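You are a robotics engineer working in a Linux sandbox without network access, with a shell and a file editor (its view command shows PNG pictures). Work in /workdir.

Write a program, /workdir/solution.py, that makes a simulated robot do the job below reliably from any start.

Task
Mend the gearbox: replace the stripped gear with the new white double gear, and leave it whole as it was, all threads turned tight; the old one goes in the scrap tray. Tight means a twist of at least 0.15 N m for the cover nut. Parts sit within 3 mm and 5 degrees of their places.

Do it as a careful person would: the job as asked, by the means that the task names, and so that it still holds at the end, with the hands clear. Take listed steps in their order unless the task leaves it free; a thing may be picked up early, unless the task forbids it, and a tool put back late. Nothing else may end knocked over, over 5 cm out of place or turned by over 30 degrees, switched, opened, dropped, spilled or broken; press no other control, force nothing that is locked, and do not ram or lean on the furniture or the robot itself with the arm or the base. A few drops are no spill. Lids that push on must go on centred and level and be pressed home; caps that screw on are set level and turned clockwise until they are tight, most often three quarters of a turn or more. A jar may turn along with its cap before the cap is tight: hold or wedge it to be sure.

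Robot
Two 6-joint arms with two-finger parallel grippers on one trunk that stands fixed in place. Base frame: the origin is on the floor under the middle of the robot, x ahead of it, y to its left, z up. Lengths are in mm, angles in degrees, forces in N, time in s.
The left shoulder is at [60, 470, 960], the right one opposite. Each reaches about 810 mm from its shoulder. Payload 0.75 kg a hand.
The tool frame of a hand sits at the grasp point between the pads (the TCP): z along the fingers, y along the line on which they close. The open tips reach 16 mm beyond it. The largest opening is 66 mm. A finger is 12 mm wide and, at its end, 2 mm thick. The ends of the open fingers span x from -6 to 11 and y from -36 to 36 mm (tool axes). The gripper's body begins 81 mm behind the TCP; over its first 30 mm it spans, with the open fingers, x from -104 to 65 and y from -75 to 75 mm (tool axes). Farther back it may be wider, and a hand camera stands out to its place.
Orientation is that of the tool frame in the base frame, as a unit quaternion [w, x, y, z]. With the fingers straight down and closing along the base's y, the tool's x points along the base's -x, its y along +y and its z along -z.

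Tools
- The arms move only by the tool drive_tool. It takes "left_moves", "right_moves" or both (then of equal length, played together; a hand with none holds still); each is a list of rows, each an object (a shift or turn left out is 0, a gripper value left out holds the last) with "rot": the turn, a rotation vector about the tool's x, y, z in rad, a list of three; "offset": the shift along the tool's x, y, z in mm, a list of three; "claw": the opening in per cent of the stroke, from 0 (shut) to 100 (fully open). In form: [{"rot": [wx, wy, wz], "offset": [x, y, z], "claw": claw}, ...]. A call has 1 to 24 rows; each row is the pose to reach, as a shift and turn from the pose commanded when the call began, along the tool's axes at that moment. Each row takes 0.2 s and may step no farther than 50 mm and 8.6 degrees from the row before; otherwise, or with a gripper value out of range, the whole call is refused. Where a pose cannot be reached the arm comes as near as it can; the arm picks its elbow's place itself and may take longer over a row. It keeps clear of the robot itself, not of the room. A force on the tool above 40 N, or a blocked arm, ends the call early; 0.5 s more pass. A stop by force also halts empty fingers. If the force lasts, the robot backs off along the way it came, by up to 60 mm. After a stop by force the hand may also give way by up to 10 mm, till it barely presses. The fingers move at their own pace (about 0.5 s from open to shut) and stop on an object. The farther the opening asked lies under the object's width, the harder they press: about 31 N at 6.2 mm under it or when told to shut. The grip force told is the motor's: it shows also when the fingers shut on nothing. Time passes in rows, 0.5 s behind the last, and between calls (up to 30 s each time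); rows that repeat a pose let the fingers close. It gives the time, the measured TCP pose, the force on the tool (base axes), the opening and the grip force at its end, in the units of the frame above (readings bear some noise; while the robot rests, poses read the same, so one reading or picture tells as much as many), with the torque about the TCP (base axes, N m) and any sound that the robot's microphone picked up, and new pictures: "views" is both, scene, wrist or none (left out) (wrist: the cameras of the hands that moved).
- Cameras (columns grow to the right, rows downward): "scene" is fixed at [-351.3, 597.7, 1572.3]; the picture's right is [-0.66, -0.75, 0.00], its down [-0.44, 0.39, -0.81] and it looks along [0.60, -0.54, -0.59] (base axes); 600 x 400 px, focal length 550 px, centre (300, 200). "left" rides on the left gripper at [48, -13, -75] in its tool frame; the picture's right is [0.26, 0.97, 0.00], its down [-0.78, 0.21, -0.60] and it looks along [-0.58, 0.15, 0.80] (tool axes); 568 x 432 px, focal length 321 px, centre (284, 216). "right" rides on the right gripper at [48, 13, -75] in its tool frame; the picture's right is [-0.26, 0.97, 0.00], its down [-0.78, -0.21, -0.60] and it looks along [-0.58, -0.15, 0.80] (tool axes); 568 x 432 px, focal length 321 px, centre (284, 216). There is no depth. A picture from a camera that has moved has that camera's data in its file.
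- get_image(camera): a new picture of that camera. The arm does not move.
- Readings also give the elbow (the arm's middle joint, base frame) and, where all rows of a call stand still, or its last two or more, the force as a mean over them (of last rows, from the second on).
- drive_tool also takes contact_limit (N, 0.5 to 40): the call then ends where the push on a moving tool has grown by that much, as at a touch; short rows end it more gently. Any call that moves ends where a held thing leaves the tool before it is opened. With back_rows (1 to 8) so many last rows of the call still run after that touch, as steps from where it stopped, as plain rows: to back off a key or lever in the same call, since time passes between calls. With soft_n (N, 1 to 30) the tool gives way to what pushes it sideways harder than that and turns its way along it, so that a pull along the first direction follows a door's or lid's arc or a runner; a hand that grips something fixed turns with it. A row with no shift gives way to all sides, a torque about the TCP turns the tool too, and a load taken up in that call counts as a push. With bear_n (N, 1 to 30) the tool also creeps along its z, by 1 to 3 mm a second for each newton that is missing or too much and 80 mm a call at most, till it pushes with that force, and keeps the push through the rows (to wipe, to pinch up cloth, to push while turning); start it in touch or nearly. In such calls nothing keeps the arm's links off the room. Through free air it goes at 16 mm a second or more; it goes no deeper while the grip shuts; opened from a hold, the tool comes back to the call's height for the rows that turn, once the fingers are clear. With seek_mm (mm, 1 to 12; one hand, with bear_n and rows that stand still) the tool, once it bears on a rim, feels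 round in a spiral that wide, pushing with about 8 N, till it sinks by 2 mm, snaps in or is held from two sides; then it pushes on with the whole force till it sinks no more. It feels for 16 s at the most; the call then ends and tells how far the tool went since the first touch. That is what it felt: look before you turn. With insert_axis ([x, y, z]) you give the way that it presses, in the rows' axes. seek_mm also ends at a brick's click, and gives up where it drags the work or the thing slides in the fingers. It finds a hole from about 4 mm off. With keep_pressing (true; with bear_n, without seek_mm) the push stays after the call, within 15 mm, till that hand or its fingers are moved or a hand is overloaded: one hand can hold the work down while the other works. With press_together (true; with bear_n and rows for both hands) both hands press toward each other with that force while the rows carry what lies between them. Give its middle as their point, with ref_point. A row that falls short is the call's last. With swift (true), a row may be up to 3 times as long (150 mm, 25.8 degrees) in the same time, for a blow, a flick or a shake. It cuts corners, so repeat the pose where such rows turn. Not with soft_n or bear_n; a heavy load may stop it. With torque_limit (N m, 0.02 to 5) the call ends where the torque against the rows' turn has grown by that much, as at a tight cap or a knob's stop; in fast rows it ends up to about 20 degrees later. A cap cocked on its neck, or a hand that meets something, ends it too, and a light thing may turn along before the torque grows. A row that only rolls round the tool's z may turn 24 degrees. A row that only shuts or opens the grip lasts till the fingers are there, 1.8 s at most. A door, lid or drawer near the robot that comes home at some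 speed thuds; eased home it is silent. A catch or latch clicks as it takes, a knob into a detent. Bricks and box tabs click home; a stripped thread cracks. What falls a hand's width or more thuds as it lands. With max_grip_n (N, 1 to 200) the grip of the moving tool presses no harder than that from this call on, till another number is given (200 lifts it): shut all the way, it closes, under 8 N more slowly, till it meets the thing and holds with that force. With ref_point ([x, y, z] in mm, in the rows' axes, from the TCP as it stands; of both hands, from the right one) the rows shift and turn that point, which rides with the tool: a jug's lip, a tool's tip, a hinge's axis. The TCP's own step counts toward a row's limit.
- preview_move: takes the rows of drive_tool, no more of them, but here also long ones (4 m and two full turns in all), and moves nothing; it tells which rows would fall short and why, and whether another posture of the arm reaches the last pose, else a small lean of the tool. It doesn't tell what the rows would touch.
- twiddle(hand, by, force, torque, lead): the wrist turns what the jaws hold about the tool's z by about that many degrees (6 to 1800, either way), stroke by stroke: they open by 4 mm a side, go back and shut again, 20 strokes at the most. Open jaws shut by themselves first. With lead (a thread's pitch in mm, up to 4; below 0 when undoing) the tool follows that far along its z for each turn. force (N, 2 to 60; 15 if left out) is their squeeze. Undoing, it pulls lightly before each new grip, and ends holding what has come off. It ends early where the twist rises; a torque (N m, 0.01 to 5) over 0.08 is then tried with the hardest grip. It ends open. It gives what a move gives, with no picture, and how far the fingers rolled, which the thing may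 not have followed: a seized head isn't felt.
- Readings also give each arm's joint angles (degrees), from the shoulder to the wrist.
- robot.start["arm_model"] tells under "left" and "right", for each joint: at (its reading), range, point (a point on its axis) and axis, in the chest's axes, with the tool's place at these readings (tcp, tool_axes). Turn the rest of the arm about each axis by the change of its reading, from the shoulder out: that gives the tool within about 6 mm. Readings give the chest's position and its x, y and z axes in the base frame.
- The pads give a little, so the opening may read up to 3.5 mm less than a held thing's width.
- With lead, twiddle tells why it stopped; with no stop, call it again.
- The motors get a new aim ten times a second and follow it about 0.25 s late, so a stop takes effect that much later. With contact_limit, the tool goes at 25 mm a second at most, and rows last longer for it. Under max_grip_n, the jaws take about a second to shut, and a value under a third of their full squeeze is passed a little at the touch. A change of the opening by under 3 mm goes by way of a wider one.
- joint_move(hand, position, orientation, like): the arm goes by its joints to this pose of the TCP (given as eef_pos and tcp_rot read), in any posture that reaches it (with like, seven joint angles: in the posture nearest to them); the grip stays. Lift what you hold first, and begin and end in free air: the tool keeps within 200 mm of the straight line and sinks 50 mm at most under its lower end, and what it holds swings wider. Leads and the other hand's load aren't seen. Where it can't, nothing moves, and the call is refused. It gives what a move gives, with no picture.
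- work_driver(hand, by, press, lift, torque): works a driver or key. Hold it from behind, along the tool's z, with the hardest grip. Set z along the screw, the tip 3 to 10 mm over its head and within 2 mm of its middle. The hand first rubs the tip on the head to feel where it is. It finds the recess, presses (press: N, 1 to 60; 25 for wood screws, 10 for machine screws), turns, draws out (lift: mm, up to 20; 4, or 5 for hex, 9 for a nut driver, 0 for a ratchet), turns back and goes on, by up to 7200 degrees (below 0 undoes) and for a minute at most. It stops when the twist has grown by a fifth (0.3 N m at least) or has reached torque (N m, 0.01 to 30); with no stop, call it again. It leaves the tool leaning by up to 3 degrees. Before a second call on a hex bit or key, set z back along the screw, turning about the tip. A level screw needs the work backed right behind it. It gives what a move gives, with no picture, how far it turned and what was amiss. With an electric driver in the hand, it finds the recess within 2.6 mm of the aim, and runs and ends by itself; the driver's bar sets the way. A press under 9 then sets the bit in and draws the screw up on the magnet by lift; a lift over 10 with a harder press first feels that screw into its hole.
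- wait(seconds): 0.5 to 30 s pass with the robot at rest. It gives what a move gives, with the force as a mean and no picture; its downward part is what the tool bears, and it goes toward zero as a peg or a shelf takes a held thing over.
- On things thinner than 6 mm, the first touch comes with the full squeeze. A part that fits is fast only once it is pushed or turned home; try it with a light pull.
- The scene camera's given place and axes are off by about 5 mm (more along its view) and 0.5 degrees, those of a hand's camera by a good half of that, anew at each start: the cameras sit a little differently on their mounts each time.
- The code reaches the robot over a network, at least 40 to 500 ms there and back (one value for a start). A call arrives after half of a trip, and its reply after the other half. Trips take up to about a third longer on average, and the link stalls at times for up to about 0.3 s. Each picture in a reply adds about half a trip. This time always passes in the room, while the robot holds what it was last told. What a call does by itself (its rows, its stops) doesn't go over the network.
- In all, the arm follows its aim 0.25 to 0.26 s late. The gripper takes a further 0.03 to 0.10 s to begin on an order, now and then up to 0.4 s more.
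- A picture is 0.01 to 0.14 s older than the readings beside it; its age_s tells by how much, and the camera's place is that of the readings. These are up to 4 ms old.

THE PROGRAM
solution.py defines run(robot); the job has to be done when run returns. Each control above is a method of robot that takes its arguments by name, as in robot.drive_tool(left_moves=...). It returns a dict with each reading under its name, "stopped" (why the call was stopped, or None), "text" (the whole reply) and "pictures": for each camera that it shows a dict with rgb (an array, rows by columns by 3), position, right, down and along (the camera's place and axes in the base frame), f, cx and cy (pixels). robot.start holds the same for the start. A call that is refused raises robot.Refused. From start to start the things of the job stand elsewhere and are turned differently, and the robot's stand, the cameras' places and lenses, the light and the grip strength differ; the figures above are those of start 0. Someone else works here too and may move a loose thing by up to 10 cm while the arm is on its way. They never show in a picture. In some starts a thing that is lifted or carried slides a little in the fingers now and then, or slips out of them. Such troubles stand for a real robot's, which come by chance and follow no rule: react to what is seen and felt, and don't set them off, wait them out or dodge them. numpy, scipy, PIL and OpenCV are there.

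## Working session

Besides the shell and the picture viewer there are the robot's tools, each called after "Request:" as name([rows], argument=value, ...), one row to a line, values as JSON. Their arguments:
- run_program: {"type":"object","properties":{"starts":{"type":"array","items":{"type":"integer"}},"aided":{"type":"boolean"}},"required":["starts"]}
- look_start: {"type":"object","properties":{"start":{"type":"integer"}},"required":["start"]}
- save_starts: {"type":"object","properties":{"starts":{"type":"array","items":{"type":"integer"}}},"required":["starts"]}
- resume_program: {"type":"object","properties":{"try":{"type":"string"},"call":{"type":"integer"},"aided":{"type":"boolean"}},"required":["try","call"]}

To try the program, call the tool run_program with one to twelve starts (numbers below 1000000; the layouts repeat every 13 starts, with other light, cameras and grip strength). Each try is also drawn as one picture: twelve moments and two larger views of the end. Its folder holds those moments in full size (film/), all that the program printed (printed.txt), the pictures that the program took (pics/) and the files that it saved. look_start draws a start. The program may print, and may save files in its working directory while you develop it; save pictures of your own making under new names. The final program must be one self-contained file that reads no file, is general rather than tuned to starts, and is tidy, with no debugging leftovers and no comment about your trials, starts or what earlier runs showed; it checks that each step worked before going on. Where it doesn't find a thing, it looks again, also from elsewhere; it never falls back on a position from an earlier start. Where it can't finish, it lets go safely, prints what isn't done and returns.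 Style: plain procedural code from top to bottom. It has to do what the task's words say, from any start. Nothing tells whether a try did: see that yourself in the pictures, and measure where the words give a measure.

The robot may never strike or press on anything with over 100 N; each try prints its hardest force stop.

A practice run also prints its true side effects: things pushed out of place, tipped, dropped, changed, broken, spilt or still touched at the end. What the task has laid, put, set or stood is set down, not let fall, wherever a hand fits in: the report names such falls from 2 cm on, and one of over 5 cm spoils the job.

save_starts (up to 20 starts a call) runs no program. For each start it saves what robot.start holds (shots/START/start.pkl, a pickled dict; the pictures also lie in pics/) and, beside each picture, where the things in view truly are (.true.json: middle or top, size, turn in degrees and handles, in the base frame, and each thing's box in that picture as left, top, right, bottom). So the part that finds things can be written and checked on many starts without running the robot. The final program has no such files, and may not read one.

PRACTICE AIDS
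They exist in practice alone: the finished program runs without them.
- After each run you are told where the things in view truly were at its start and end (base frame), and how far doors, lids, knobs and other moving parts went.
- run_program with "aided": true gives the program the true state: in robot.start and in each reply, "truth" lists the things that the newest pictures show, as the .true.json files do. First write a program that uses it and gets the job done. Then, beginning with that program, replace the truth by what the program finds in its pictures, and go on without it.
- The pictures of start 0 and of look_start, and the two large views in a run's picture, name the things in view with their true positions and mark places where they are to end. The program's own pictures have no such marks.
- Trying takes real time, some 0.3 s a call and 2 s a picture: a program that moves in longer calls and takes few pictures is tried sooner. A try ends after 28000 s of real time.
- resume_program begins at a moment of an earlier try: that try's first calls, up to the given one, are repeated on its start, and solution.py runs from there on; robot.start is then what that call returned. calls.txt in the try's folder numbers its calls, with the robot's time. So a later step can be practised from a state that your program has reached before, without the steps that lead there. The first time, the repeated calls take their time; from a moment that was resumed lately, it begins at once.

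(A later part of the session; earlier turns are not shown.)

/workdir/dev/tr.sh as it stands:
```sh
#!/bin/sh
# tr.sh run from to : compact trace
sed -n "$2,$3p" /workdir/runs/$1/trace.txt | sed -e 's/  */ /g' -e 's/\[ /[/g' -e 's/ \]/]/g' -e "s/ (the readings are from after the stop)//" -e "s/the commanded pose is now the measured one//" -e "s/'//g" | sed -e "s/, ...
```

```bash
cd /workdir; for p in "51 540 567" "51 585 602" "62 462 475" "66 362 393"; do set -- $p; echo "#### $1"; dev/tr.sh 020_start$1 $2 $3 230; done
```

```text
#### 51
485 t=772 l centre_again<start_thread [363.6 117.8 840.2] off [0.2 0.8 -11.7] F [4.4, -4.2, -2.3] 0.0 w 20.6 22.3 roll -42.5 
486 t=773 l nudge<centre_again [362.7 118.9 841.2] off [1.3 0.6 -10.7] F [3.9, -3.3, -3.4] 0.01 w 20.6 21.7 roll -42.5 
487 t=774 l centre_again<start_thread [362.6 119. 841.4] off [1.2 0.7 -10.5] F [4.1, -3.4, -2.8] -0.01 w 20.6 22.3 roll -42.5 
488 t=775 l centre_again<start_thread [362.3 119.1 841.7] off [3.7 -2.3 6.2] F [-0.2, -0.3, 1.3] 0.03 w 20.6 22.2 roll -42.3 
489 t=777 l start_thread<put_on [363. 118.7 836.7] off [4.4 -2.7 12.2] F [-0.3, 1.4, 11.0] -0.03 w 20.6 22.4 roll -42.3 
490 t=778 l press<start_thread [362.9 118.6 836.7] off [3.4 -1.8 7.5] F [0.0, -1.5, 5.4] -0.01 w 20.6 22.0 roll -42.3 
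 #491 gearbox [362.2 43.2 761.8] -88.5 [le 0.81, ge 0.65] T(364 48 769 y-92 t0) grip [1.4 0.3 19.3] rel [0.5 1.6 11.1] tilt [1.3 -0.3] H(369 122 825 y-53 t2)
492 t=779 l centre_again<start_thread [363.6 118. 840.7] off [0.1 2. -11.1] F [5.2, -6.6, -0.9] -0.03 w 20.6 22.1 roll -42.2 
493 t=780 l nudge<centre_again [363.2 118.8 841.7] off [2.2 1.5 -10.1] F [4.8, -5.4, -2.5] -0.07 w 20.6 21.9 roll -42.2 
494 t=781 l centre_again<start_thread [363. 118.9 841.8] off [2. 1.6 -10.] F [5.7, -5.8, -2.6] 0.0 w 20.6 22.0 roll -42.2 
495 t=782 l centre_again<start_thread [361.7 118.9 842.1] off [3.4 -1.4 6.2] F [-0.7, -0.2, 1.1] -0.02 w 20.6 22.2 roll -42.1 
496 t=784 l start_thread<put_on [362.4 117.9 836.7] off [4.1 -2.4 12.3] F [0.1, 1.3, 10.7] -0.01 w 20.6 22.1 roll -42.1 
497 t=785 l press<start_thread [362.4 117.8 836.7] off [3.2 -1.4 7.5] F [0.7, 0.2, 8.0] 0.02 w 20.6 21.9 roll -42.1 
 #498 gearbox [362.3 43.3 761.7] -88.5 [le 0.80, ge 0.64] T(364 48 769 y-92 t0) grip [1.4 0.3 19.3] rel [1.6 1. 11.2] tilt [1.5 -1.] H(369 121 825 y-53 t2)
499 t=787 l centre_again<start_thread [363.3 116.5 842.2] off [0.1 1.6 -9.6] F [6.2, -6.3, -1.4] -0.01 w 20.6 22.0 roll -42.2 
500 t=788 l nudge<centre_again [362.2 118.2 842.6] off [1.2 0.3 -9.2] F [5.6, -5.0, -3.0] -0.02 w 20.6 21.0 roll -42.2 
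501 t=789 l centre_again<start_thread [361.4 119.3 842.6] off [0.4 1.4 -9.2] F [3.2, -2.9, -2.8] -0.03 w 20.6 22.3 roll -42.2 
502 t=790 l centre_again<start_thread [361.3 119.5 842.8] off [2.8 -1.3 6.1] F [-1.2, 1.4, 1.6] -0.04 w 20.6 22.1 roll -42.2 
503 t=791 l lift<put_on [361. 119.4 862.2] off [-1.3 2.8 -14.1] F [1.0, 1.1, -4.7] 0.01 w 20.6 21.4 roll -42.2 
 #504 gearbox [360.2 42.7 764.5] -88.7 [le 0.78, ge 0.69] T(364 48 769 y-92 t0) grip [1.3 0.2 19.3] rel [-0.4 1.8 33.8] tilt [1.8 -1.4] H(368 123 851 y-53 t2)
505 t=795 l travel<park [463.9 179.6 777.9] off [5.2 -2.5 9.5] F [1.4, -0.5, 1.9] 0.02 w 20.6 21.9 roll 3.0 
507 t=798 l touch_down<park [462.9 179.8 739.] off [0. 0. 0.] F [1.3, 0.1, 0.9] 0.0 w 20.6 21.9 roll 3.1 stopped in row 10 (left hand): the force on the tool changed by as much as was asked; the commanded pose now lies on the rows
508 t=799 l relax<let_go [459.6 181.6 739.6] off [-3.9 2.2 -1.1] F [-3.5, 3.3, -0.6] -0.02 w 20.6 22.4 roll 2.8 
509 t=800 l set_claw<let_go [459.6 181.5 739.7] off [-3.9 2.1 -1.] F [1.2, -0.8, -0.6] 0.01 w 32.6 0.0 roll 3.1 
510 t=803 l lift<let_go [459.8 179.5 774.7] off [-8.7 3.5 -15.2] F [-0.1, -0.2, -3.9] -0.01 w 32.6 0.1 roll 3.0 
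 #511 left nut [457.6 182.1 719.6] -35.9 [le 0.79, le 0.77] T(467 188 727 y-85 t0) 
!!!!! Once more: the left nut did not go on []
512 t=805 l travel<come_down [454.6 181.1 796.2] off [-0.2 -1.8 10.6] F [1.2, 0.0, 0.9] -0.02 w 32.6 0.0 roll 2.7 
#### 51
530 t=823 l nudge<settle [362.2 119.1 841.2] off [-4.8 0.7 -0.2] F [2.6, -4.1, 0.2] 0.04 w 20.6 22.0 roll -48.1 
 settled True [2.4 0.1 1.5] -> [0.2 -0.4 1.6] slant 0.6 swing 0.2
531 t=824 l start_thread<put_on [362.7 118.7 841.2] off [-2.3 -1.8 10.7] F [0.3, -0.8, 2.5] 0.03 w 20.6 22.1 roll -48.1 
532 t=826 l start_thread<put_on [363.3 117.9 838.2] off [-1.7 -2.6 14.1] F [-0.4, -1.0, 10.6] -0.06 w 20.6 22.3 roll -48.0 
533 t=827 l press<start_thread [363.4 117.8 838.1] off [-1.9 -2.3 12.2] F [-0.4, -0.4, 9.3] -0.03 w 20.6 22.1 roll -48.0 
 #534 gearbox [361.4 43.2 764.8] -88.5 [le 0.78, ge 0.63] T(364 48 769 y-92 t0) grip [3.4 0.2 20.4] rel [1.4 0.9 8.3] tilt [1. -0.3] H(368 121 825 y-47 t2)
535 t=832 l start_thread<put_on [355.1 112.4 836.6] off [-4.5 -6.2 10.7] F [0.6, -4.9, 11.2] 0.05 w 20.6 21.6 roll 99.4 
 #536 gearbox [359.7 44.6 763.6] -88.3 [le 0.77, ge 0.78] T(364 48 769 y-92 t0) grip [3.4 0.3 20.3] rel [7.2 1.6 8.4] tilt [3.8 -0.7] H(367 117 825 y163 t5)
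537 t=835 l lift<put_on [358.3 117. 865.2] off [-5.5 2.9 -9.1] F [-0.4, -0.6, -3.5] -0.02 w 20.6 22.0 roll 99.8 
 #538 gearbox [359.4 44.4 759.] -88.4 [le 0.80, ge 0.81] T(364 48 769 y-92 t0) grip [3.4 0.2 20.4] rel [2.5 5.4 41.6] tilt [4.7 -0.5] H(370 122 854 y163 t6)
539 t=840 l travel<park [465. 175.8 775.8] off [0.5 -3.4 11.1] F [-1.4, -0.1, 2.0] -0.05 w 20.6 21.7 roll 2.7 
541 t=844 l touch_down<park [461.5 178.3 739.9] off [0. 0. 0.] F [-2.0, 1.6, 0.2] 0.02 w 20.6 21.8 roll 2.9 stopped in row 9 (left hand): the force on the tool changed by as much as was asked; the commanded pose now lies on the ro
542 t=844 l relax<let_go [461.5 178.3 740.] off [-0. 0. 0.1] F [-1.7, 1.2, -0.6] 0.04 w 20.6 21.8 roll 2.9 
543 t=846 l set_claw<let_go [461.2 178.5 740.1] off [-0.3 0.2 0.2] F [-1.7, 2.3, -0.2] 0.01 w 32.6 0.0 roll 2.9 
544 t=848 l lift<let_go [462.1 177.5 775.7] off [-4.3 2.5 -13.1] F [3.3, -2.3, -4.0] 0.02 w 32.6 0.1 roll 2.9 
 #545 left nut [458.7 179.2 719.2] -36.3 [le 0.79, le 0.79] T(468 185 727 y-84 t0) 
!!!!! Once more: the left nut did not go on []
546 t=850 l travel<come_down [463.8 179.1 794.] off [3.2 -1.8 10.4] F [0.9, -0.8, 1.5] 0.02 w 32.6 0.0 roll 2.8 
#### 62
422 t=618 l press<start_thread [388.8 65.8 836.8] off [2.4 2.3 6.1] F [0.6, -2.7, 2.8] 0.0 w 20.5 32.8 roll -60.7 
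 #423 gearbox [422.5 -2.2 769.5] -63.0 [le 0.80, ge 0.82] T(423 -12 769 y-62 t0) grip [1.7 0.3 17.5] rel [-0.6 -0.9 5.2] tilt [0.3 -0.5] H(386 55 827 y-6 t1)
424 t=623 l start_thread<put_on [385.9 66.6 835.1] off [2.9 4.4 4.4] F [-4.0, 5.3, 2.4] 0.04 w 20.5 32.7 roll 89.0 
 #425 gearbox [423. -1.7 764.9] -63.1 [le 0.90, ge 0.84] T(423 -12 769 y-62 t0) grip [1.4 0.3 17.9] rel [-2.3 -1. 7.7] tilt [-1.6 1.8] H(387 58 825 y-156 t2)
426 t=625 l lift<put_on [385.9 65.4 860.5] off [-0.5 7.6 -21.1] F [-0.3, 1.3, -4.2] -0.01 w 20.5 33.2 roll 89.0 
 #427 gearbox [423.1 -1.6 764.5] -63.0 [le 0.92, ge 0.72] T(423 -12 769 y-62 t0) grip [1.5 0.3 18.] rel [-1.2 -1.7 33.5] tilt [-1.4 1.9] H(386 57 851 y-156 t3)
428 t=630 l travel<park [327.8 145.9 775.3] off [1.3 0.3 7.6] F [0.2, -1.2, 1.8] 0.04 w 20.5 32.9 roll -0.8 
430 t=633 l touch_down<park [327.4 150.9 737.2] off [0. 0. 0.] F [-0.5, 0.9, -0.7] 0.06 w 20.5 33.0 roll -1.7 stopped in row 9 (left hand): the force on the tool changed by as much as was asked; the commanded pose now lies on the 
431 t=634 l relax<let_go [326.6 152.1 737.3] off [-1.4 1.9 -1.7] F [-1.4, 1.9, -0.7] 0.05 w 20.5 32.5 roll -1.7 
432 t=635 l set_claw<let_go [326.8 151.9 737.4] off [-1.2 1.7 -1.6] F [-0.8, 1.5, 0.1] -0.01 w 33.4 0.1 roll -1.6 
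433 t=637 l lift<let_go [328.9 151.2 774.2] off [-2.8 5.6 -11.5] F [0.6, -1.6, -4.3] -0.02 w 33.4 0.2 roll -1.8 
 #434 left nut [325.8 153.8 718.3] -50.1 [le 0.73, le 0.77] T(325 144 727 y-65 t0) 
!!!!! Once more: the left nut did not go on []
435 t=640 l travel<come_down [327.5 148.4 794.] off [2.4 -2.2 7.8] F [0.8, -1.7, 2.5] 0.04 w 33.4 0.0 roll 27.0 
#### 66
326 t=550 r start_thread<put_on [368.6 -41.7 840.2] off [-6.8 -0.6 6.1] F [-5.3, -8.2, -0.5] 0.01 w 20.4 33.0 roll 31.6 
327 t=551 r start_thread<put_on [370.1 -40.1 836.6] off [-5.3 1. 10.2] F [1.3, 0.7, 5.3] -0.03 w 20.4 33.0 roll 31.6 
328 t=552 r press<start_thread [370.1 -40.1 836.6] off [-5.7 0.5 7.7] F [-4.2, -4.3, 2.9] 0.01 w 20.4 32.5 roll 31.6 
 #329 gearbox [337. 27.5 765.6] -67.4 [ri 0.78, ge 0.86] T(333 27 769 y-67 t0) grip [2.3 -0.2 17.6] rel [-0.7 2.3 9.] tilt [-0.2 -0.] H(364 -42 825 y-113 t1)
330 t=554 r centre_again<start_thread [370.9 -39.1 839.] off [-8.5 -3.2 -16.] F [4.9, 6.4, -2.6] -0.02 w 20.4 32.8 roll 31.6 
331 t=555 r nudge<centre_again [369.8 -40.4 841.] off [-6.8 -2. -13.9] F [2.2, 3.5, -3.0] 0.02 w 20.4 33.3 roll 31.6 
332 t=556 r centre_again<start_thread [369.8 -40.4 841.3] off [-6.8 -2. -13.6] F [3.0, 4.1, -2.8] -0.01 w 20.4 33.0 roll 31.6 
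333 t=557 r centre_again<start_thread [368.5 -41. 841.] off [-5.5 0.9 5.2] F [2.3, 4.4, 2.1] -0.03 w 20.4 32.7 roll 31.4 
334 t=559 r start_thread<put_on [369. -40.6 837.5] off [-5. 1.3 10.2] F [1.3, 2.1, 3.1] 0.0 w 20.4 33.1 roll 31.4 
335 t=560 r press<start_thread [369. -40.5 836.9] off [-5.4 0.9 7.1] F [-1.5, -2.2, 0.6] -0.02 w 20.4 33.5 roll 31.3 
 #336 gearbox [337.3 27.4 765.7] -67.5 [ri 0.81, ge 0.85] T(333 27 769 y-67 t0) grip [2.3 -0.1 17.5] rel [-1. 1. 9.2] tilt [-0.3 0.2] H(363 -43 825 y-113 t1)
337 t=562 r centre_again<start_thread [368.8 -40.7 841.3] off [-9. -4. -13.9] F [3.3, 5.3, -2.3] 0.01 w 20.4 33.0 roll 31.3 
338 t=563 r nudge<centre_again [368.9 -40.5 842.1] off [-8.5 -2.6 -13.1] F [4.3, 5.7, -1.7] -0.02 w 20.4 33.2 roll 31.3 
339 t=564 r centre_again<start_thread [369. -40.6 842.9] off [-8.4 -2.7 -12.3] F [6.7, 8.5, -1.7] 0.02 w 20.4 33.1 roll 31.3 
340 t=565 r centre_again<start_thread [369.4 -41.4 843.1] off [-5.7 -0.3 5.8] F [-1.9, -3.0, 0.8] 0.01 w 20.4 32.5 roll 31.5 
341 t=568 r start_thread<put_on [371. -39.2 837.2] off [-4.1 1.9 10.2] F [1.8, 2.5, 2.4] -0.01 w 20.4 32.8 roll 31.5 
342 t=569 r press<start_thread [370.9 -39.4 836.7] off [-4.6 1.2 7.2] F [1.4, 1.9, 2.1] -0.03 w 20.4 33.0 roll 31.5 
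 #343 gearbox [337.3 27.8 765.8] -67.2 [ri 0.80, ge 0.85] T(333 27 769 y-67 t0) grip [2.7 -0.1 17.5] rel [-1. 2.5 8.9] tilt [0.5 0.4] H(365 -42 825 y-113 t1)
344 t=570 r centre_again<start_thread [370.1 -40.1 838.2] off [-8.8 -4.2 -16.9] F [0.0, 0.5, -3.8] 0.0 w 20.4 32.9 roll 31.4 
345 t=571 r nudge<centre_again [370.5 -39.7 841.3] off [-7.4 -2.7 -13.8] F [2.5, 4.3, -2.7] 0.01 w 20.4 32.5 roll 31.5 
346 t=572 r centre_again<start_thread [370.2 -39.9 841.7] off [-7.7 -2.9 -13.4] F [1.1, 2.6, -2.4] 0.05 w 20.4 33.3 roll 31.5 
347 t=574 r centre_again<start_thread [370.1 -39.9 842.] off [-5.3 0.5 5.9] F [-0.6, -1.7, 1.6] 0.04 w 20.4 32.8 roll 31.5 
348 t=575 r lift<put_on [369.2 -40. 865.5] off [-9.6 -4.2 -16.8] F [-0.8, -1.0, -3.7] 0.0 w 20.4 33.5 roll 31.3 
 #349 gearbox [337.7 27.9 765.5] -67.1 [ri 0.79, ge 0.86] T(333 27 769 y-67 t0) grip [2.7 -0.2 17.5] rel [-1.2 0.3 38.] tilt [0.8 0.7] H(363 -42 854 y-113 t1)
350 t=579 r travel<park [295.1 -134.7 778.2] off [-4.2 0.8 11.3] F [1.2, 2.1, 2.2] 0.0 w 20.4 33.2 roll -0.7 
352 t=583 r touch_down<park [294.4 -136.9 739.4] off [0. 0. 0.] F [-1.0, -0.8, 2.6] 0.02 w 20.4 33.0 roll -0.5 stopped in row 10 (right hand): the force on the tool changed by as much as was asked; the commanded pose now lies on t
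353 t=584 r relax<let_go [294.6 -136.8 739.4] off [0.9 1.1 2.1] F [2.3, 2.2, 6.2] 0.03 w 20.4 32.8 roll -0.6 
354 t=586 r set_claw<let_go [294.5 -136.7 739.5] off [0.8 1.2 2.2] F [-0.8, -0.3, 0.0] 0.04 w 33.4 0.0 roll -0.7 
355 t=588 r lift<let_go [295.6 -135.6 774.4] off [-1.7 -2.8 -9.3] F [1.1, 1.9, -4.0] 0.01 w 33.4 0.0 roll -0.7 
 #356 right nut [293.6 -138.6 720.8] 55.2 [ri 0.84, ri 0.81] T(289 -138 727 y-80 t0) 
!!!!! Once more: the right nut did not go on []
357 t=591 r travel<come_down [299.4 -134.5 795.] off [-0.1 2.4 10.] F [1.6, 2.7, 1.6] 0.04 w 33.4 0.1 roll -1.1 
```

```bash
cd /workdir; grep -n '!!!!!\|=====\|-----' runs/020_start58/trace.txt | cut -c1-160 | head -40; grep -n 'passed its limit' runs/020_start59/trace.txt | cut -c1-200
```

```text
37:===== remove left nut
94:===== remove right nut
151:===== remove cover
169:!!!!! Once more: the cover slipped out of the hand ['co 0.05', 'co 0.09']
170:----- recover cover [359.  397.7 720. ]
177:===== remove blue gear
187:!!!!! Once more: the blue gear slipped out of the hand []
188:----- recover blue gear [396.8 -17.4 720. ]
212:!!!!! Once more: the blue gear slipped out of the hand []
213:----- recover blue gear [399.5 -15.3 720. ]
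226:===== scrap stripped gear
250:===== refit white gear
295:===== refit blue gear
304:!!!!! Once more: the blue gear is nowhere to be seen ['bl 0.11', 'bl 0.17', 'bl 0.17', 'bl 0.16', 'bl 0.47', 'bl 0.26']
313:!!!!! Once more: the blue gear is nowhere to be seen ['bl 0.19', 'bl 0.14', 'bl 0.19', 'bl 0.27', 'bl 0.46', 'bl 0.42']
322:!!!!! Once more: the blue gear is nowhere to be seen ['bl 0.18', 'bl 0.13', 'bl 0.16', 'bl 0.26', 'bl 0.43', 'bl 0.51']
331:!!!!! Once more: the blue gear is nowhere to be seen ['bl 0.21', 'bl 0.13', 'bl 0.21', 'bl 0.18', 'bl 0.47', 'bl 0.42']
340:!!!!! Stopped: the blue gear is nowhere to be seen ['bl 0.19', 'bl 0.14', 'bl 0.16', 'bl 0.14', 'bl 0.28', 'bl 0.50']
341:!!!!! Not done: refit blue gear; refit cover; refit right nut; refit left nut; slide_back []
342:===== withdraw right
345:===== withdraw left
448:406 t=628 r start_thread<put_on [491.  -95.8 837.4] off [0. 0. 0.] F [-5.1, -4.2, -3.2] 0.03 w 20.4 33.3 roll 61.3 stopped in row 4 (right hand): the force on the tool passed its limit at 40 N (th
```

```bash
cd /workdir; dev/tr.sh 020_start58 158 232 220; echo; dev/tr.sh 020_start58 295 304 200; tail -30 runs/020_start58/printed.txt | cut -c1-250; ls runs/020_start58 runs/020_start58/film
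```

```text
137 t=252 l relax<come_down [393.3 10.1 817.] off [-1.3 3. -12.8] F [7.6, -8.1, 0.0] 0.03 w 65.5 0.0 roll 28.2 
 #138 gearbox [394.5 12.5 764.8] -83.2 [ge 0.80] T(389 19 769 y-83 t0) 
139 t=254 l lift<lower [392.4 11.2 840.2] off [-3.8 6.3 -26.7] F [-1.1, 2.4, -4.5] 0.0 w 65.5 0.0 roll 28.2 
140 t=256 l lower<settle [394. 9.1 819.3] off [0.1 -0.7 2.9] F [1.8, -2.0, 2.9] 0.03 w 65.5 0.1 roll 28.2 
141 t=257 l relax<settle [393.7 10. 819.] off [-2. 2.7 -10.3] F [-3.3, 5.7, -1.4] -0.02 w 65.5 0.0 roll 28.1 
 settled True [1.5 -0.5 2.8] -> [1.1 -0.4 0.8] slant 0.3 swing -0.3
142 t=258 l set_claw<shut_on [393.6 9.6 819.2] off [-2.1 2.3 -10.1] F [-1.5, 1.9, -0.7] -0.01 w 42.9 22.1 roll 28.0 
143 t=260 l lift<take_off [393.5 10.1 845.3] off [-4.2 5.6 -28.] F [-1.0, 1.8, -4.6] 0.0 w 42.9 22.7 roll 28.1 
 #144 take_off gearbox d [-0.8 -0.3 -0.1] tilt [-0.2 -0.] in tool [4.4 0.3 80.4] slack 0.0 [co 0.83, ge 0.75] T(389 19 769 y-83 t0) 
 #144 gearbox [394. 13.4 764.7] -83.3 [ge 0.74] T(389 19 769 y-83 t0) grip [3.4 0.5 18.5] rel [-0.2 -0.2 25.5] tilt [0.3 -0.5] yaw -0.2 H(388 19 832 y-83 t0)
145 t=266 l travel<park [361.1 394.1 775.2] off [-0.4 -3.5 4.5] F [3.3, 0.0, 2.2] 0.02 w 43.3 0.0 roll 37.3 
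!!!!! Once more: the cover slipped out of the hand [co 0.05, co 0.09]
----- recover cover [359. 397.7 720.]
148 t=269 l lift<recover [360.7 394.9 807.] off [-6.2 1.9 -7.7] F [-1.6, -0.6, -4.2] -0.06 w 0.0 16.8 roll 37.3 
149 t=272 l travel<view_from_above [318.7 410.9 930.4] off [0.1 -0.2 4.9] F [1.6, -0.8, 3.3] -0.02 w 65.9 0.0 roll 0.6 
 #150 cover [358.5 399.4 718.6] -53.9 [co 0.07, co 0.24] T(353 402 724 y-53 t0) 
 fitted [blue gear, stripped gear] {left nut: 6.0, right nut: 6.0} None
 truth frame 389 19 769 y-83 t0; inion 383 62 772 y-83 t0; gear 319 -145 737 y126 t0; gear 393 -13 789 y-83 t0; cover 353 402 724 y-53 t0; r nut 284 169 727 y-99 t0; r nut 396 -174 727 y-125 t0; gear 389 25 783 y-83 t0; 
 truth frame 389 19 769 y-83 t0; inion 383 62 772 y-83 t0; gear 319 -145 737 y126 t0; gear 393 -13 789 y-83 t0; cover 353 402 724 y-53 t0; r nut 284 169 727 y-99 t0; r nut 396 -174 727 y-125 t0; gear 389 25 783 y-83 t0; 
===== remove blue gear
151 t=275 l travel<retire [271.7 401.1 999.6] off [1.9 1.5 4.5] F [2.0, 1.0, 1.8] -0.04 w 65.9 0.1 roll -18.9 
152 t=279 r travel<come_down [398.5 -17.5 862.3] off [-1. -1.7 5.3] F [0.4, 1.3, 3.2] -0.02 w 33.5 0.0 roll 2.2 
 #153 gearbox [394.6 14. 764.3] -84.2 [ge 0.89] T(389 19 769 y-83 t0) 
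154 t=281 r lower<come_down [400.1 -14.7 827.3] off [-0.5 -1. 4.8] F [1.7, 1.6, 2.2] 0.02 w 33.5 0.1 roll 1.9 
 #155 gearbox [394.3 14.1 763.9] -84.1 [ge 0.81] T(389 19 769 y-83 t0) 
156 t=282 r lower<come_down [399.7 -14.3 806.6] off [-0.2 0. 5.9] F [0.3, 1.1, 2.4] -0.04 w 33.5 0.1 roll 1.5 
157 t=283 r relax<come_down [399.8 -15. 805.9] off [-2.1 -3.4 -7.7] F [4.2, 6.0, -0.5] 0.0 w 33.5 0.1 roll 1.4 
 #158 gearbox [394.4 14.3 764.3] -84.2 [ge 0.79] T(389 19 769 y-83 t0) 
159 t=285 r set_claw<shut_on [399.3 -14.9 805.7] off [-2.6 -3.3 -7.9] F [4.6, 7.2, 2.1] -0.02 w 16.8 22.1 roll 1.4 
!!!!! Once more: the blue gear slipped out of the hand []
----- recover blue gear [396.8 -17.4 720.]
161 t=288 r lift<recover [399.4 -14.5 845.1] off [0. 0. 0.] F [3.2, 4.6, 0.7] 0.01 w 0.0 15.1 roll 1.4 stopped in row 1 (right hand): the held thing left the tool 
162 t=290 r travel<view_from_above [396.4 -21.2 852.9] off [0.4 -1.2 -3.6] F [5.1, 6.5, 0.3] 0.01 w 65.9 0.2 roll 1.4 
 #163 gearbox [394.7 13.8 764.2] -84.1 [ge 0.75] T(389 19 769 y-83 t0) 
 fitted [blue gear, stripped gear] {left nut: 6.0, right nut: 6.0, blue gear: np.float64(10.457295494485493)} [bl 0.84, bl 0.84, bl 0.84, bl 0.84, bl 0.83, bl 0.35, bl 0.29, bl 0.29]
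 truth frame 389 19 769 y-83 t0; inion 383 62 772 y-83 t0; gear 319 -145 737 y126 t0; gear 393 -13 799 y-81 t2; cover 353 402 724 y-53 t0; r nut 284 169 727 y-99 t0; r nut 396 -174 727 y-125 t0; gear 389 25 783 y-83 t0; 
164 t=292 r travel<come_down [399.7 -15.8 877.5] off [0.3 -1.4 2.6] F [3.1, 4.7, 1.2] 0.03 w 33.1 0.0 roll 1.6 
 #165 gearbox [394.7 14.2 764.6] -84.2 [bl 0.29, ge 0.78] T(389 19 769 y-83 t0) 
166 t=294 r lower<come_down [401.3 -12.4 847.6] off [1.9 1.6 11.6] F [1.5, 1.6, 1.8] -0.02 w 33.1 0.1 roll 1.6 
 #167 gearbox [394.6 14.2 764.1] -84.2 [ge 0.70] T(389 19 769 y-83 t0) 
168 t=296 r lower<come_down [399.4 -14.7 813.3] off [1.7 2.1 8.8] F [-1.6, -4.7, 1.2] -0.03 w 33.1 0.0 roll 1.6 
169 t=298 r relax<come_down [399. -15.5 813.] off [-0.7 -1.4 -4.4] F [0.6, 1.1, -0.5] 0.03 w 33.1 0.1 roll 1.8 
 #170 gearbox [394.4 14. 764.2] -84.1 [ge 0.67] T(389 19 769 y-83 t0) 
171 t=300 r lift<lower [398.8 -15.3 838.] off [-2.9 -4.1 -19.9] F [0.2, -0.5, -4.1] 0.01 w 33.1 0.1 roll 1.9 
172 t=301 r lower<settle [399.3 -14.9 819.6] off [1.5 2.6 12.1] F [1.3, 1.6, 2.3] -0.02 w 33.1 0.2 roll 1.9 
173 t=302 r relax<settle [399.4 -15.3 818.5] off [-0.3 -0.4 -1.8] F [0.4, 1.5, 0.1] 0.01 w 33.1 0.0 roll 1.9 
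174 t=304 r sink<settle [397.8 -16.3 814.4] off [0.5 1.9 9.8] F [1.5, 1.4, 2.7] 0.05 w 33.1 0.0 roll 1.9 
175 t=305 r relax<sink [397.5 -17.2 814.6] off [-1.7 -1.8 -2.8] F [1.6, 2.7, -0.4] 0.02 w 33.1 0.1 roll 1.9 
176 t=306 r nudge<settle [399.4 -16.5 816.] off [-1.8 -2.8 -1.5] F [-4.6, -6.5, -0.2] 0.05 w 33.1 0.0 roll 1.9 
 settled True [0.4 0.1 3.2] -> [0. 1.1 0.2] slant 0.3 swing 0.0
177 t=307 r set_claw<shut_on [399.3 -15.1 817.3] off [-1.9 -1.4 -0.2] F [0.6, 0.4, 2.2] 0.0 w 16.8 22.0 roll 2.0 
178 t=309 r lift<take_off [400.3 -13.5 847.4] off [-3.3 -3.3 -20.5] F [0.4, 0.6, -3.7] 0.0 w 17.9 0.1 roll 2.2 
 #179 take_off gearbox d [-0. 0.1 0.5] tilt [-0. -0.4] in tool [-17.6 21.9 83.4] slack 0.0 [bl 0.45, ge 0.90] T(389 19 769 y-83 t0) 
 #179 gearbox [394.5 14.1 764.6] -84.2 [ge 0.89] T(389 19 769 y-83 t0) grip [3.4 0. 31.1] rel [-1.7 1. 40.2] tilt [0.2 0.2] H(397 -7 814 y-76 t36)
!!!!! Once more: the blue gear slipped out of the hand []
----- recover blue gear [399.5 -15.3 720.]
181 t=312 r lift<recover [401. -13.3 876.8] off [-2. -3. -22.2] F [-0.2, 0.2, -3.9] -0.01 w 0.0 17.2 roll 2.2 
182 t=314 r travel<view_from_above [392.7 -23.9 847.6] off [-1.7 -1.1 -5.3] F [4.3, 8.1, 0.4] 0.06 w 65.9 0.0 roll 2.2 
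 #183 gearbox [394.8 13.8 763.7] -84.0 [ge 0.71] T(389 19 769 y-83 t0) 
184 t=317 r travel<view_from_above [373.4 -49.4 924.7] off [-2.8 -1.5 -10.5] F [6.4, 9.0, -0.2] 0.02 w 65.9 0.1 roll 1.7 
187 t=320 r travel<view_from_above [311.6 -51.1 936.5] off [0.7 -1.1 -4.] F [3.5, 4.6, 1.0] -0.05 w 65.9 0.1 roll 1.6 
190 t=323 r travel<view_from_above [448.2 -56. 940.3] off [0.6 2. 10.8] F [0.5, 1.5, 2.7] 0.01 w 65.9 0.0 roll 1.6 
193 t=326 r travel<view_from_above [353.3 40.8 906.1] off [1.4 0.6 5.] F [2.0, 2.6, 1.8] -0.01 w 65.9 0.0 roll 1.6 
196 t=331 r travel<view_from_above [365.5 -183.6 930.6] off [-1.8 0.9 5.6] F [1.2, 1.7, 1.6] 0.01 w 65.9 0.0 roll 2.5 
 #198 blue gear [345.8 -13.6 715.] -6.9 [bl 0.36, bl 0.46] T(397 -7 814 y-76 t36) 
 fitted [stripped gear] {left nut: 6.0, right nut: 6.0} None
 truth frame 389 19 769 y-83 t0; inion 383 62 772 y-83 t0; gear 319 -145 737 y126 t0; gear 397 -7 814 y-76 t36; cover 353 402 724 y-53 t0; r nut 284 169 727 y-99 t0; r nut 396 -174 727 y-125 t0; gear 389 25 783 y-83 t0; 
 truth frame 389 19 769 y-83 t0; inion 383 62 772 y-83 t0; gear 319 -145 737 y126 t0; gear 397 -7 814 y-76 t36; cover 353 402 724 y-53 t0; r nut 284 169 727 y-99 t0; r nut 396 -174 727 y-125 t0; gear 389 25 783 y-83 t0; 
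===== scrap stripped gear
199 t=335 r travel<retire [272. -402.6 998.6] off [0.2 -2.1 4.2] F [1.8, 1.0, 1.5] 0.02 w 65.9 0.2 roll 22.2 
200 t=339 l travel<come_down [395.7 18. 861.7] off [1.7 2.2 5.9] F [2.0, -2.3, 2.6] 0.02 w 33.1 0.1 roll -0.7 
 #201 gearbox [394.2 13.8 764.5] -83.2 [ge 0.81] T(389 19 769 y-83 t0) 
202 t=341 l lower<come_down [395.1 15.7 826.8] off [1.6 0.5 4.5] F [1.8, -2.6, 2.2] 0.01 w 33.1 0.0 roll -0.7 
 #203 gearbox [394.4 13.7 764.6] -83.3 [ge 0.69] T(389 19 769 y-83 t0) 
204 t=342 l lower<come_down [393.7 16.4 806.5] off [-0.2 -0.3 4.8] F [0.6, -2.2, 2.7] -0.02 w 33.1 0.0 roll -0.7 

===== refit blue gear
263 t=428 r travel<come_down [353.5 -11. 808.1] off [3.9 2.6 17.5] F [1.0, 1.2, 1.5] 0.03 w 32.8 0.1 roll 61.1 
265 t=431 r lift<expect [351.8 -11.3 834.1] off [-1.8 -4.3 -14.] F [0.1, 0.5, -3.8] 0.06 w 32.8 0.0 roll 61.5 
266 t=434 r travel<view_from_above [320.7 -51.7 915.7] off [1. 0.1 8.2] F [2.2, 3.8, 0.9] -0.02 w 65.9 0.2 roll 2.6 
269 t=437 r travel<view_from_above [258.4 -52.2 927.2] off [1.5 -0.5 10.4] F [1.1, 3.2, 1.5] -0.01 w 65.9 0.1 roll 1.9 
272 t=441 r travel<view_from_above [407.1 -43.3 931.2] off [-0.5 2.2 16.7] F [2.0, 2.0, 2.2] 0.0 w 65.9 0.0 roll 1.3 
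275 t=444 r travel<view_from_above [315.2 54.3 916.2] off [2.4 0.4 18.4] F [0.8, 1.2, 2.5] 0.02 w 65.9 0.0 roll 1.6 
278 t=448 r travel<view_from_above [315.5 -183.9 920.5] off [0.2 1.2 14.] F [0.6, 1.5, 2.4] 0.05 w 65.9 0.1 roll 3.1 
281 t=451 r travel<view_from_above [259.4 -52.1 927.1] off [1.8 0.7 16.1] F [0.9, 0.7, 3.3] 0.02 w 65.9 0.1 roll 2.1 
!!!!! Once more: the blue gear is nowhere to be seen [bl 0.11, bl 0.17, bl 0.17, bl 0.16, bl 0.47, bl 0.26]
Once more: the cover slipped out of the hand
Once more: the blue gear slipped out of the hand
Once more: the blue gear slipped out of the hand
Once more: the blue gear is nowhere to be seen
Once more: the blue gear is nowhere to be seen
Once more: the blue gear is nowhere to be seen
Once more: the blue gear is nowhere to be seen
Stopped: the blue gear is nowhere to be seen
Not done: refit blue gear; refit cover; refit right nut; refit left nut; slide_back
runs/020_start58:
calls.txt
film
film.png
log.pkl
pics
printed.txt
solution.py
trace.txt

runs/020_start58/film:
00_0s.png
01_43s.png
02_128s.png
03_204s.png
04_331s.png
05_444s.png
06_472s.png
07_493s.png
08_521s.png
09_535s.png
10_560s.png
11_568s.png
```

```bash
cd /workdir; dev/tr.sh 020_start59 435 462 230
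```

```text
 #393 left nut [339.7 -111.1 719.7] 51.9 [le 0.77] T(334 -109 727 y-147 t0) 
394 t=613 r set_claw<shut_on [342.3 -106.8 741.8] off [-4.6 -5.7 -6.1] F [0.1, 0.7, 0.9] -0.07 w 20.4 33.3 roll 3.0 
395 t=615 r lift<pick_up [344.8 -104.3 776.2] off [-5.6 -7.9 -14.9] F [-0.8, -0.5, -4.0] 0.04 w 20.4 33.1 roll 2.9 
397 t=619 r travel<come_down [485.2 -83.2 890.7] off [-2. 4.5 6.3] F [1.6, 2.1, 3.0] 0.01 w 20.4 33.7 roll 61.5 
 #398 gearbox [446.7 -159. 766.3] -121.6 [le 0.80, ge 0.80] T(437 -154 769 y-124 t0) grip [5. -0.1 21.1] rel [-7.8 -11.6 58.8] tilt [0.1 1.] H(476 -78 875 y144 t1)
399 t=621 r lower<come_down [492.1 -95.1 863.5] off [-1.1 5.1 6.9] F [1.2, 1.5, 2.3] -0.02 w 20.4 32.8 roll 61.3 
 #400 gearbox [446.5 -159.7 766.2] -121.6 [le 0.80, ge 0.81] T(437 -154 769 y-124 t0) grip [5. -0.1 21.] rel [-1.7 0.2 31.8] tilt [0. 0.2] H(483 -91 848 y143 t1)
401 t=623 r lower<come_down [491.4 -97.2 844.7] off [-0.8 4.3 6.9] F [2.1, 3.3, 2.0] -0.03 w 20.4 33.0 roll 61.3 
402 t=624 r relax<come_down [490.8 -98.5 845.2] off [-3.4 1.2 -5.5] F [-2.9, -2.4, -0.6] -0.02 w 20.4 33.2 roll 61.3 
 #403 gearbox [446.2 -159.3 766.4] -121.5 [le 0.80, ge 0.83] T(437 -154 769 y-124 t0) grip [5. -0.1 21.] rel [2.3 1.5 13.3] tilt [0.1 -0.5] H(481 -93 831 y143 t0)
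404 t=625 r nudge<settle [491.2 -96.3 845.1] off [-2.9 0.8 -5.6] F [0.9, 2.7, 0.1] -0.04 w 20.4 32.8 roll 61.3 
 settled True [-0.1 2.6 -0.3] -> [-0.5 0.4 -0.2] slant 0.2 swing 0.1
405 t=626 r start_thread<put_on [490.9 -95.6 843.3] off [-1.3 3.2 5.] F [-3.2, -3.8, 1.6] 0.02 w 20.4 33.3 roll 61.2 
406 t=628 r start_thread<put_on [491. -95.8 837.4] off [0. 0. 0.] F [-5.1, -4.2, -3.2] 0.03 w 20.4 33.3 roll 61.3 stopped in row 4 (right hand): the force on the tool passed its limit at 40 N
407 t=630 r press<start_thread [490.8 -96. 837.3] off [1.4 1.2 9.2] F [-8.9, -7.4, 0.2] -0.01 w 20.4 33.2 roll 61.3
 #408 gearbox [446.1 -159. 766.3] -121.8 [le 0.79, ge 0.82] T(437 -154 769 y-125 t0) grip [5.4 -0.1 20.9] rel [0.2 -0.5 5.6] tilt [-0.2 0.] H(480 -91 823 y144 t0)
409 t=633 r start_thread<put_on [484.8 -98.9 836.9] off [2.3 1.8 8.8] F [5.1, 5.1, 10.1] 0.05 w 20.5 33.0 roll 149.8
 #410 gearbox [446.7 -159. 765.5] -121.7 [le 0.73, ge 0.75] T(437 -153 769 y-125 t0) grip [5.3 -0.2 20.9] rel [0. -1.2 6.] tilt [-1.5 -0.8] H(480 -91 823 y55 t0)
411 t=635 r set_claw<let_go [484.4 -98.4 836.4] off [1.9 2.3 8.3] F [2.4, 2.0, 1.8] 0.01 w 33.5 0.0 roll 150.1
412 t=637 r lift<let_go [484.2 -98.8 875.5] off [-3. -2.3 -17.4] F [-1.4, -0.3, -4.1] 0.0 w 33.5 0.0 roll 150.4
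 #413 gearbox [446.2 -158.9 765.4] -121.8 [ge 0.80] T(437 -153 769 y-125 t0) 
414 t=643 r travel<come_down [486.5 -99. 924.4] off [-0.6 -0.6 -4.6] F [-2.9, -2.7, -2.3] -0.01 w 33.5 0.0 roll -14.7
415 t=644 r travel<come_down [486.1 -99.3 881.2] off [-1. -0.9 -2.8] F [7.9, 7.1, 0.6] -0.04 w 33.5 0.2 roll -15.0
 #416 gearbox [445.6 -158.9 766.5] -121.8 [ge 0.79] T(437 -153 769 y-125 t0) 
417 t=646 r lower<come_down [488.4 -93.3 868.3] off [1.6 -0.1 6.6] F [5.2, 4.4, 2.4] -0.02 w 33.5 0.1 roll -15.0
 #418 gearbox [446.1 -158.8 766.5] -121.6 [ge 0.78] T(437 -153 769 y-125 t0) 
419 t=648 r lower<come_down [487.6 -92.5 843.3] off [3.2 1.4 13.] F [2.1, 2.2, 2.4] -0.01 w 33.5 0.0 roll -15.1
420 t=649 r relax<come_down [487. -92.5 842.8] off [0.5 -0.6 -0.4] F [4.5, 5.3, 1.1] 0.02 w 33.5 0.0 roll -15.4
```

```bash
cd /workdir; awk '/^def work_home/,/^def best_swing/' runs/018_start45/solution.py; awk '/^def put_on/,/^def remove/' runs/018_start45/solution.py; cat dev/presses.py; for r in 017 018; do for d in runs/${r}_*; do awk -v d=$d '/===== refit (left|right) nut/{f=1} f&&/press_on/{n++; getline x; split(x,a,"rel "); s=s " | " substr(a[2],1,18) " " substr(x,index(x,"H(")+2,22)} f&&/let_go/{print substr(d,6), n, s; f=0;n=0;s=""}' $d/trace.txt; done; done | sed 's/  */ /g' | cut -c1-220
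```

```text
def work_home(hand, name):
    """Presses the held part down its pins, feeling for their tips and for the gaps between teeth."""
    home, before = SEATS[name][1] + THREAD * (kind(name) == "nut"), np.inf
    pinch = apply(STATE[hand]["grip"], [0, 0, HEIGHTS[kind(name)] - 5])
    follow(hand, [eased(hand, 0)])
    press_on(hand, rest=int((entry(name) - home) / 3) + 5)
    for tries in range(9):
        sight(hand, "gearbox")
        level, miss = height(hand), apart(held_pose(hand), seat(name))
        if level < home + 2.2 and miss < (2.2 + 0.8 * tries if kind(name) == "nut" else 6):
            return True
        if miss > 6 or tries == 8:
            return False
        if level > entry(name) - 3 or kind(name) == "nut":
            if miss > 2:
                centre_again(hand, name, STATE[hand]["grip"][:3, 3])
            press_on(hand, seek_mm=4)
        elif name == "cover":
            press_on(hand, (1.5, -1.5, 0), turn_pace=0.5)
        else:
            if level > before - 2 or slant(held_pose(hand)) > 3.5:
                centre_again(hand, name, pinch, 5)
            press_on(hand, (10, -10, 0), turn_pace=3)
        before = level


def best_swing(hand, name):
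def put_on(name):
    hand = fetch(name, lambda: hover(name))
    swing = best_swing(hand, name)
    come_down(hand, "gearbox", lambda: placing(hand, hover(name), swing), (0.8, 2.5, 0.4 if name == "cover" else 10),
              back=(42, 18))
    if not work_home(hand, name):
        lift(hand, entry(name) - height(hand) + 25)
        check(hand, "gearbox")
        park(hand)
        raise Failed(f"the {name} did not go on")
    if kind(name) == "nut":
        STATE["slack"][name] = THREAD
    STATE["fitted"].add(name)
    let_go(hand, name)
    check(hand, "gearbox")


def remove(name):
import re,glob,sys
for d in sorted(glob.glob('/workdir/runs/'+sys.argv[1]+'_*')):
    try: L=open(d+'/trace.txt').read().split('\n')
    except: continue
    cur=None; out=[]
    for i,l in enumerate(L[:-1]):
        if l.startswith('====='): cur=l[6:]
        if 'press_on<' in l and 'rel [' in L[i+1]:
            m=re.search(r'rel \[(.*?)\] tilt \[(.*?)\]',L[i+1]); z=float(m.group(1).split()[-1]); t=sum(float(x)**2 for x in m.group(2).split())**.5
            if not out or out[-1][0]!=cur: out.append((cur,[]))
            out[-1][1].append('%s%.0f'%('s' if 'stopped' in l else '',z)+('(%.0f)'%t if t>2 else ''))
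    print(d[14:],' | '.join('%s: %s'%(c[6:],' '.join(z)) for c,z in out))
017_start33 2 | [-0.1 -1.8 8.3] t 385 -231 823 y167 t0) | [ 0.2 -0.8 7. ] t 383 -234 823 y165 t0)
017_start33 1 | [-0.5 -0.1 6.9] t 458 -118 823 y142 t0)
017_start34 1 | [-0.1 0.5 5.1] t 430 -98 823 y-119 t0)
017_start34 1 | [-0.4 -0.6 5.7] t 392 43 823 y-42 t0)
017_start35 1 | [0.3 0.6 5.6] tilt 383 38 823 y-40 t0)
017_start35 1 | [-0.6 0.8 6.1] t 346 187 823 y-37 t0)
017_start36 1 | [-0.8 -0.5 7.8] t 466 -75 823 y-104 t0)
017_start36 1 | [-1.3 0.4 1.1] t 389 53 823 y-8 t0)
017_start37 1 | [1. 0.1 4.5] tilt 347 -186 823 y147 t0)
017_start37 1 | [ 0.3 -0.1 5.7] t 420 -64 823 y148 t0)
017_start38 1 | [-0.3 -0.5 6.3] t 396 -18 823 y-112 t0)
017_start38 1 | [-0.4 -0.5 3.2] t 349 122 823 y-41 t0)
017_start39 1 | [-0. -1. 6.5] t 415 -25 823 y-177 t0)
017_start39 2 | [1.4 2.7 7.7] tilt 434 111 825 y-73 t1) | [ 6.3 -6. 8.1] t 422 109 823 y-73 t1)
017_start40 1 | [-0.1 0.5 5.8] t 376 -18 823 y-105 t0)
017_start40 1 | [-0.1 0.2 4.6] t 300 107 823 y-43 t0)
017_start41 1 | [-0.5 -0.6 7.2] t 419 -37 823 y-173 t0)
017_start41 1 | [-0.5 -0.4 5.5] t 437 99 823 y-87 t0)
017_start42 1 | [-0.1 -0.3 5.5] t 397 -104 823 y-163 t0)
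017_start42 1 | [-0.9 -0.1 5.9] t 390 42 823 y-54 t0)
017_start43 1 | [-0. -0.5 6.7] t 266 128 823 y-89 t0)
017_start43 1 | [1.2 1.5 7.8] tilt 309 272 825 y-113 t1)
017_start44 1 | [-0.1 -1.1 7.4] t 385 -61 823 y164 t0)
017_start44 1 | [ 0.2 -0.6 6.7] t 431 82 823 y-102 t0)
018_start45 2 | [-1.8 2.3 8.4] t 394 -52 825 y-160 t0) | [ 0.5 -0.2 6.4] t 392 -54 823 y-160 t0)
018_start45 1 | [-0.7 0.3 6.3] t 380 94 823 y-43 t0)
018_start46 1 | [1.2 0.8 5.5] tilt 401 -223 823 y166 t0)
018_start46 1 | [0.8 0.2 6.4] tilt 483 -96 823 y145 t0)
018_start47 1 | [0.4 0.3 5.1] tilt 448 -107 823 y-118 t0)
018_start47 1 | [-0. 0.1 5.8] t 405 38 823 y-45 t0)
018_start48 1 | [ 0.1 -0.2 6. ] t 390 16 823 y-43 t0)
018_start48 1 | [-0.5 -0.4 6.5] t 376 165 823 y-70 t0)
018_start49 2 | [-0.8 4.2 7.6] t 465 -69 825 y-78 t2) | [ 0.4 -0.3 6.1] t 459 -75 823 y-78 t0)
018_start50 1 | [0.7 0. 5.3] tilt 339 -172 823 y148 t0)
018_start50 1 | [ 0.5 -0.3 6.7] t 402 -53 823 y152 t0)
018_start52 1 | [-0.4 -0.3 6.8] t 425 -27 823 y-178 t0)
018_start52 1 | [-0.2 0.3 5.4] t 464 118 823 y-91 t0)
018_start53 1 | [-0.6 0.2 6.9] t 365 -44 823 y-112 t0)
018_start53 2 | [ 2.6 -1.1 6.7] t 310 90 825 y-43 t1) | [-1.5 -0.1 5.2] t 310 97 823 y-44 t2)
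018_start54 1 | [-0.7 0.4 5.9] t 420 -36 823 y-174 t0)
018_start54 1 | [ 0.2 -1.2 7.6] t 457 109 823 y-91 t0)
018_start55 1 | [-0.1 0.4 6.4] t 418 -110 823 y-167 t0)
018_start55 1 | [-0.2 -0.6 6.5] t 421 39 823 y-86 t0)
018_start56 1 | [0.4 0.6 5.6] tilt 290 115 823 y-97 t0)
018_start56 1 | [-0.1 0.4 5.7] t 337 259 823 y-106 t0)
```

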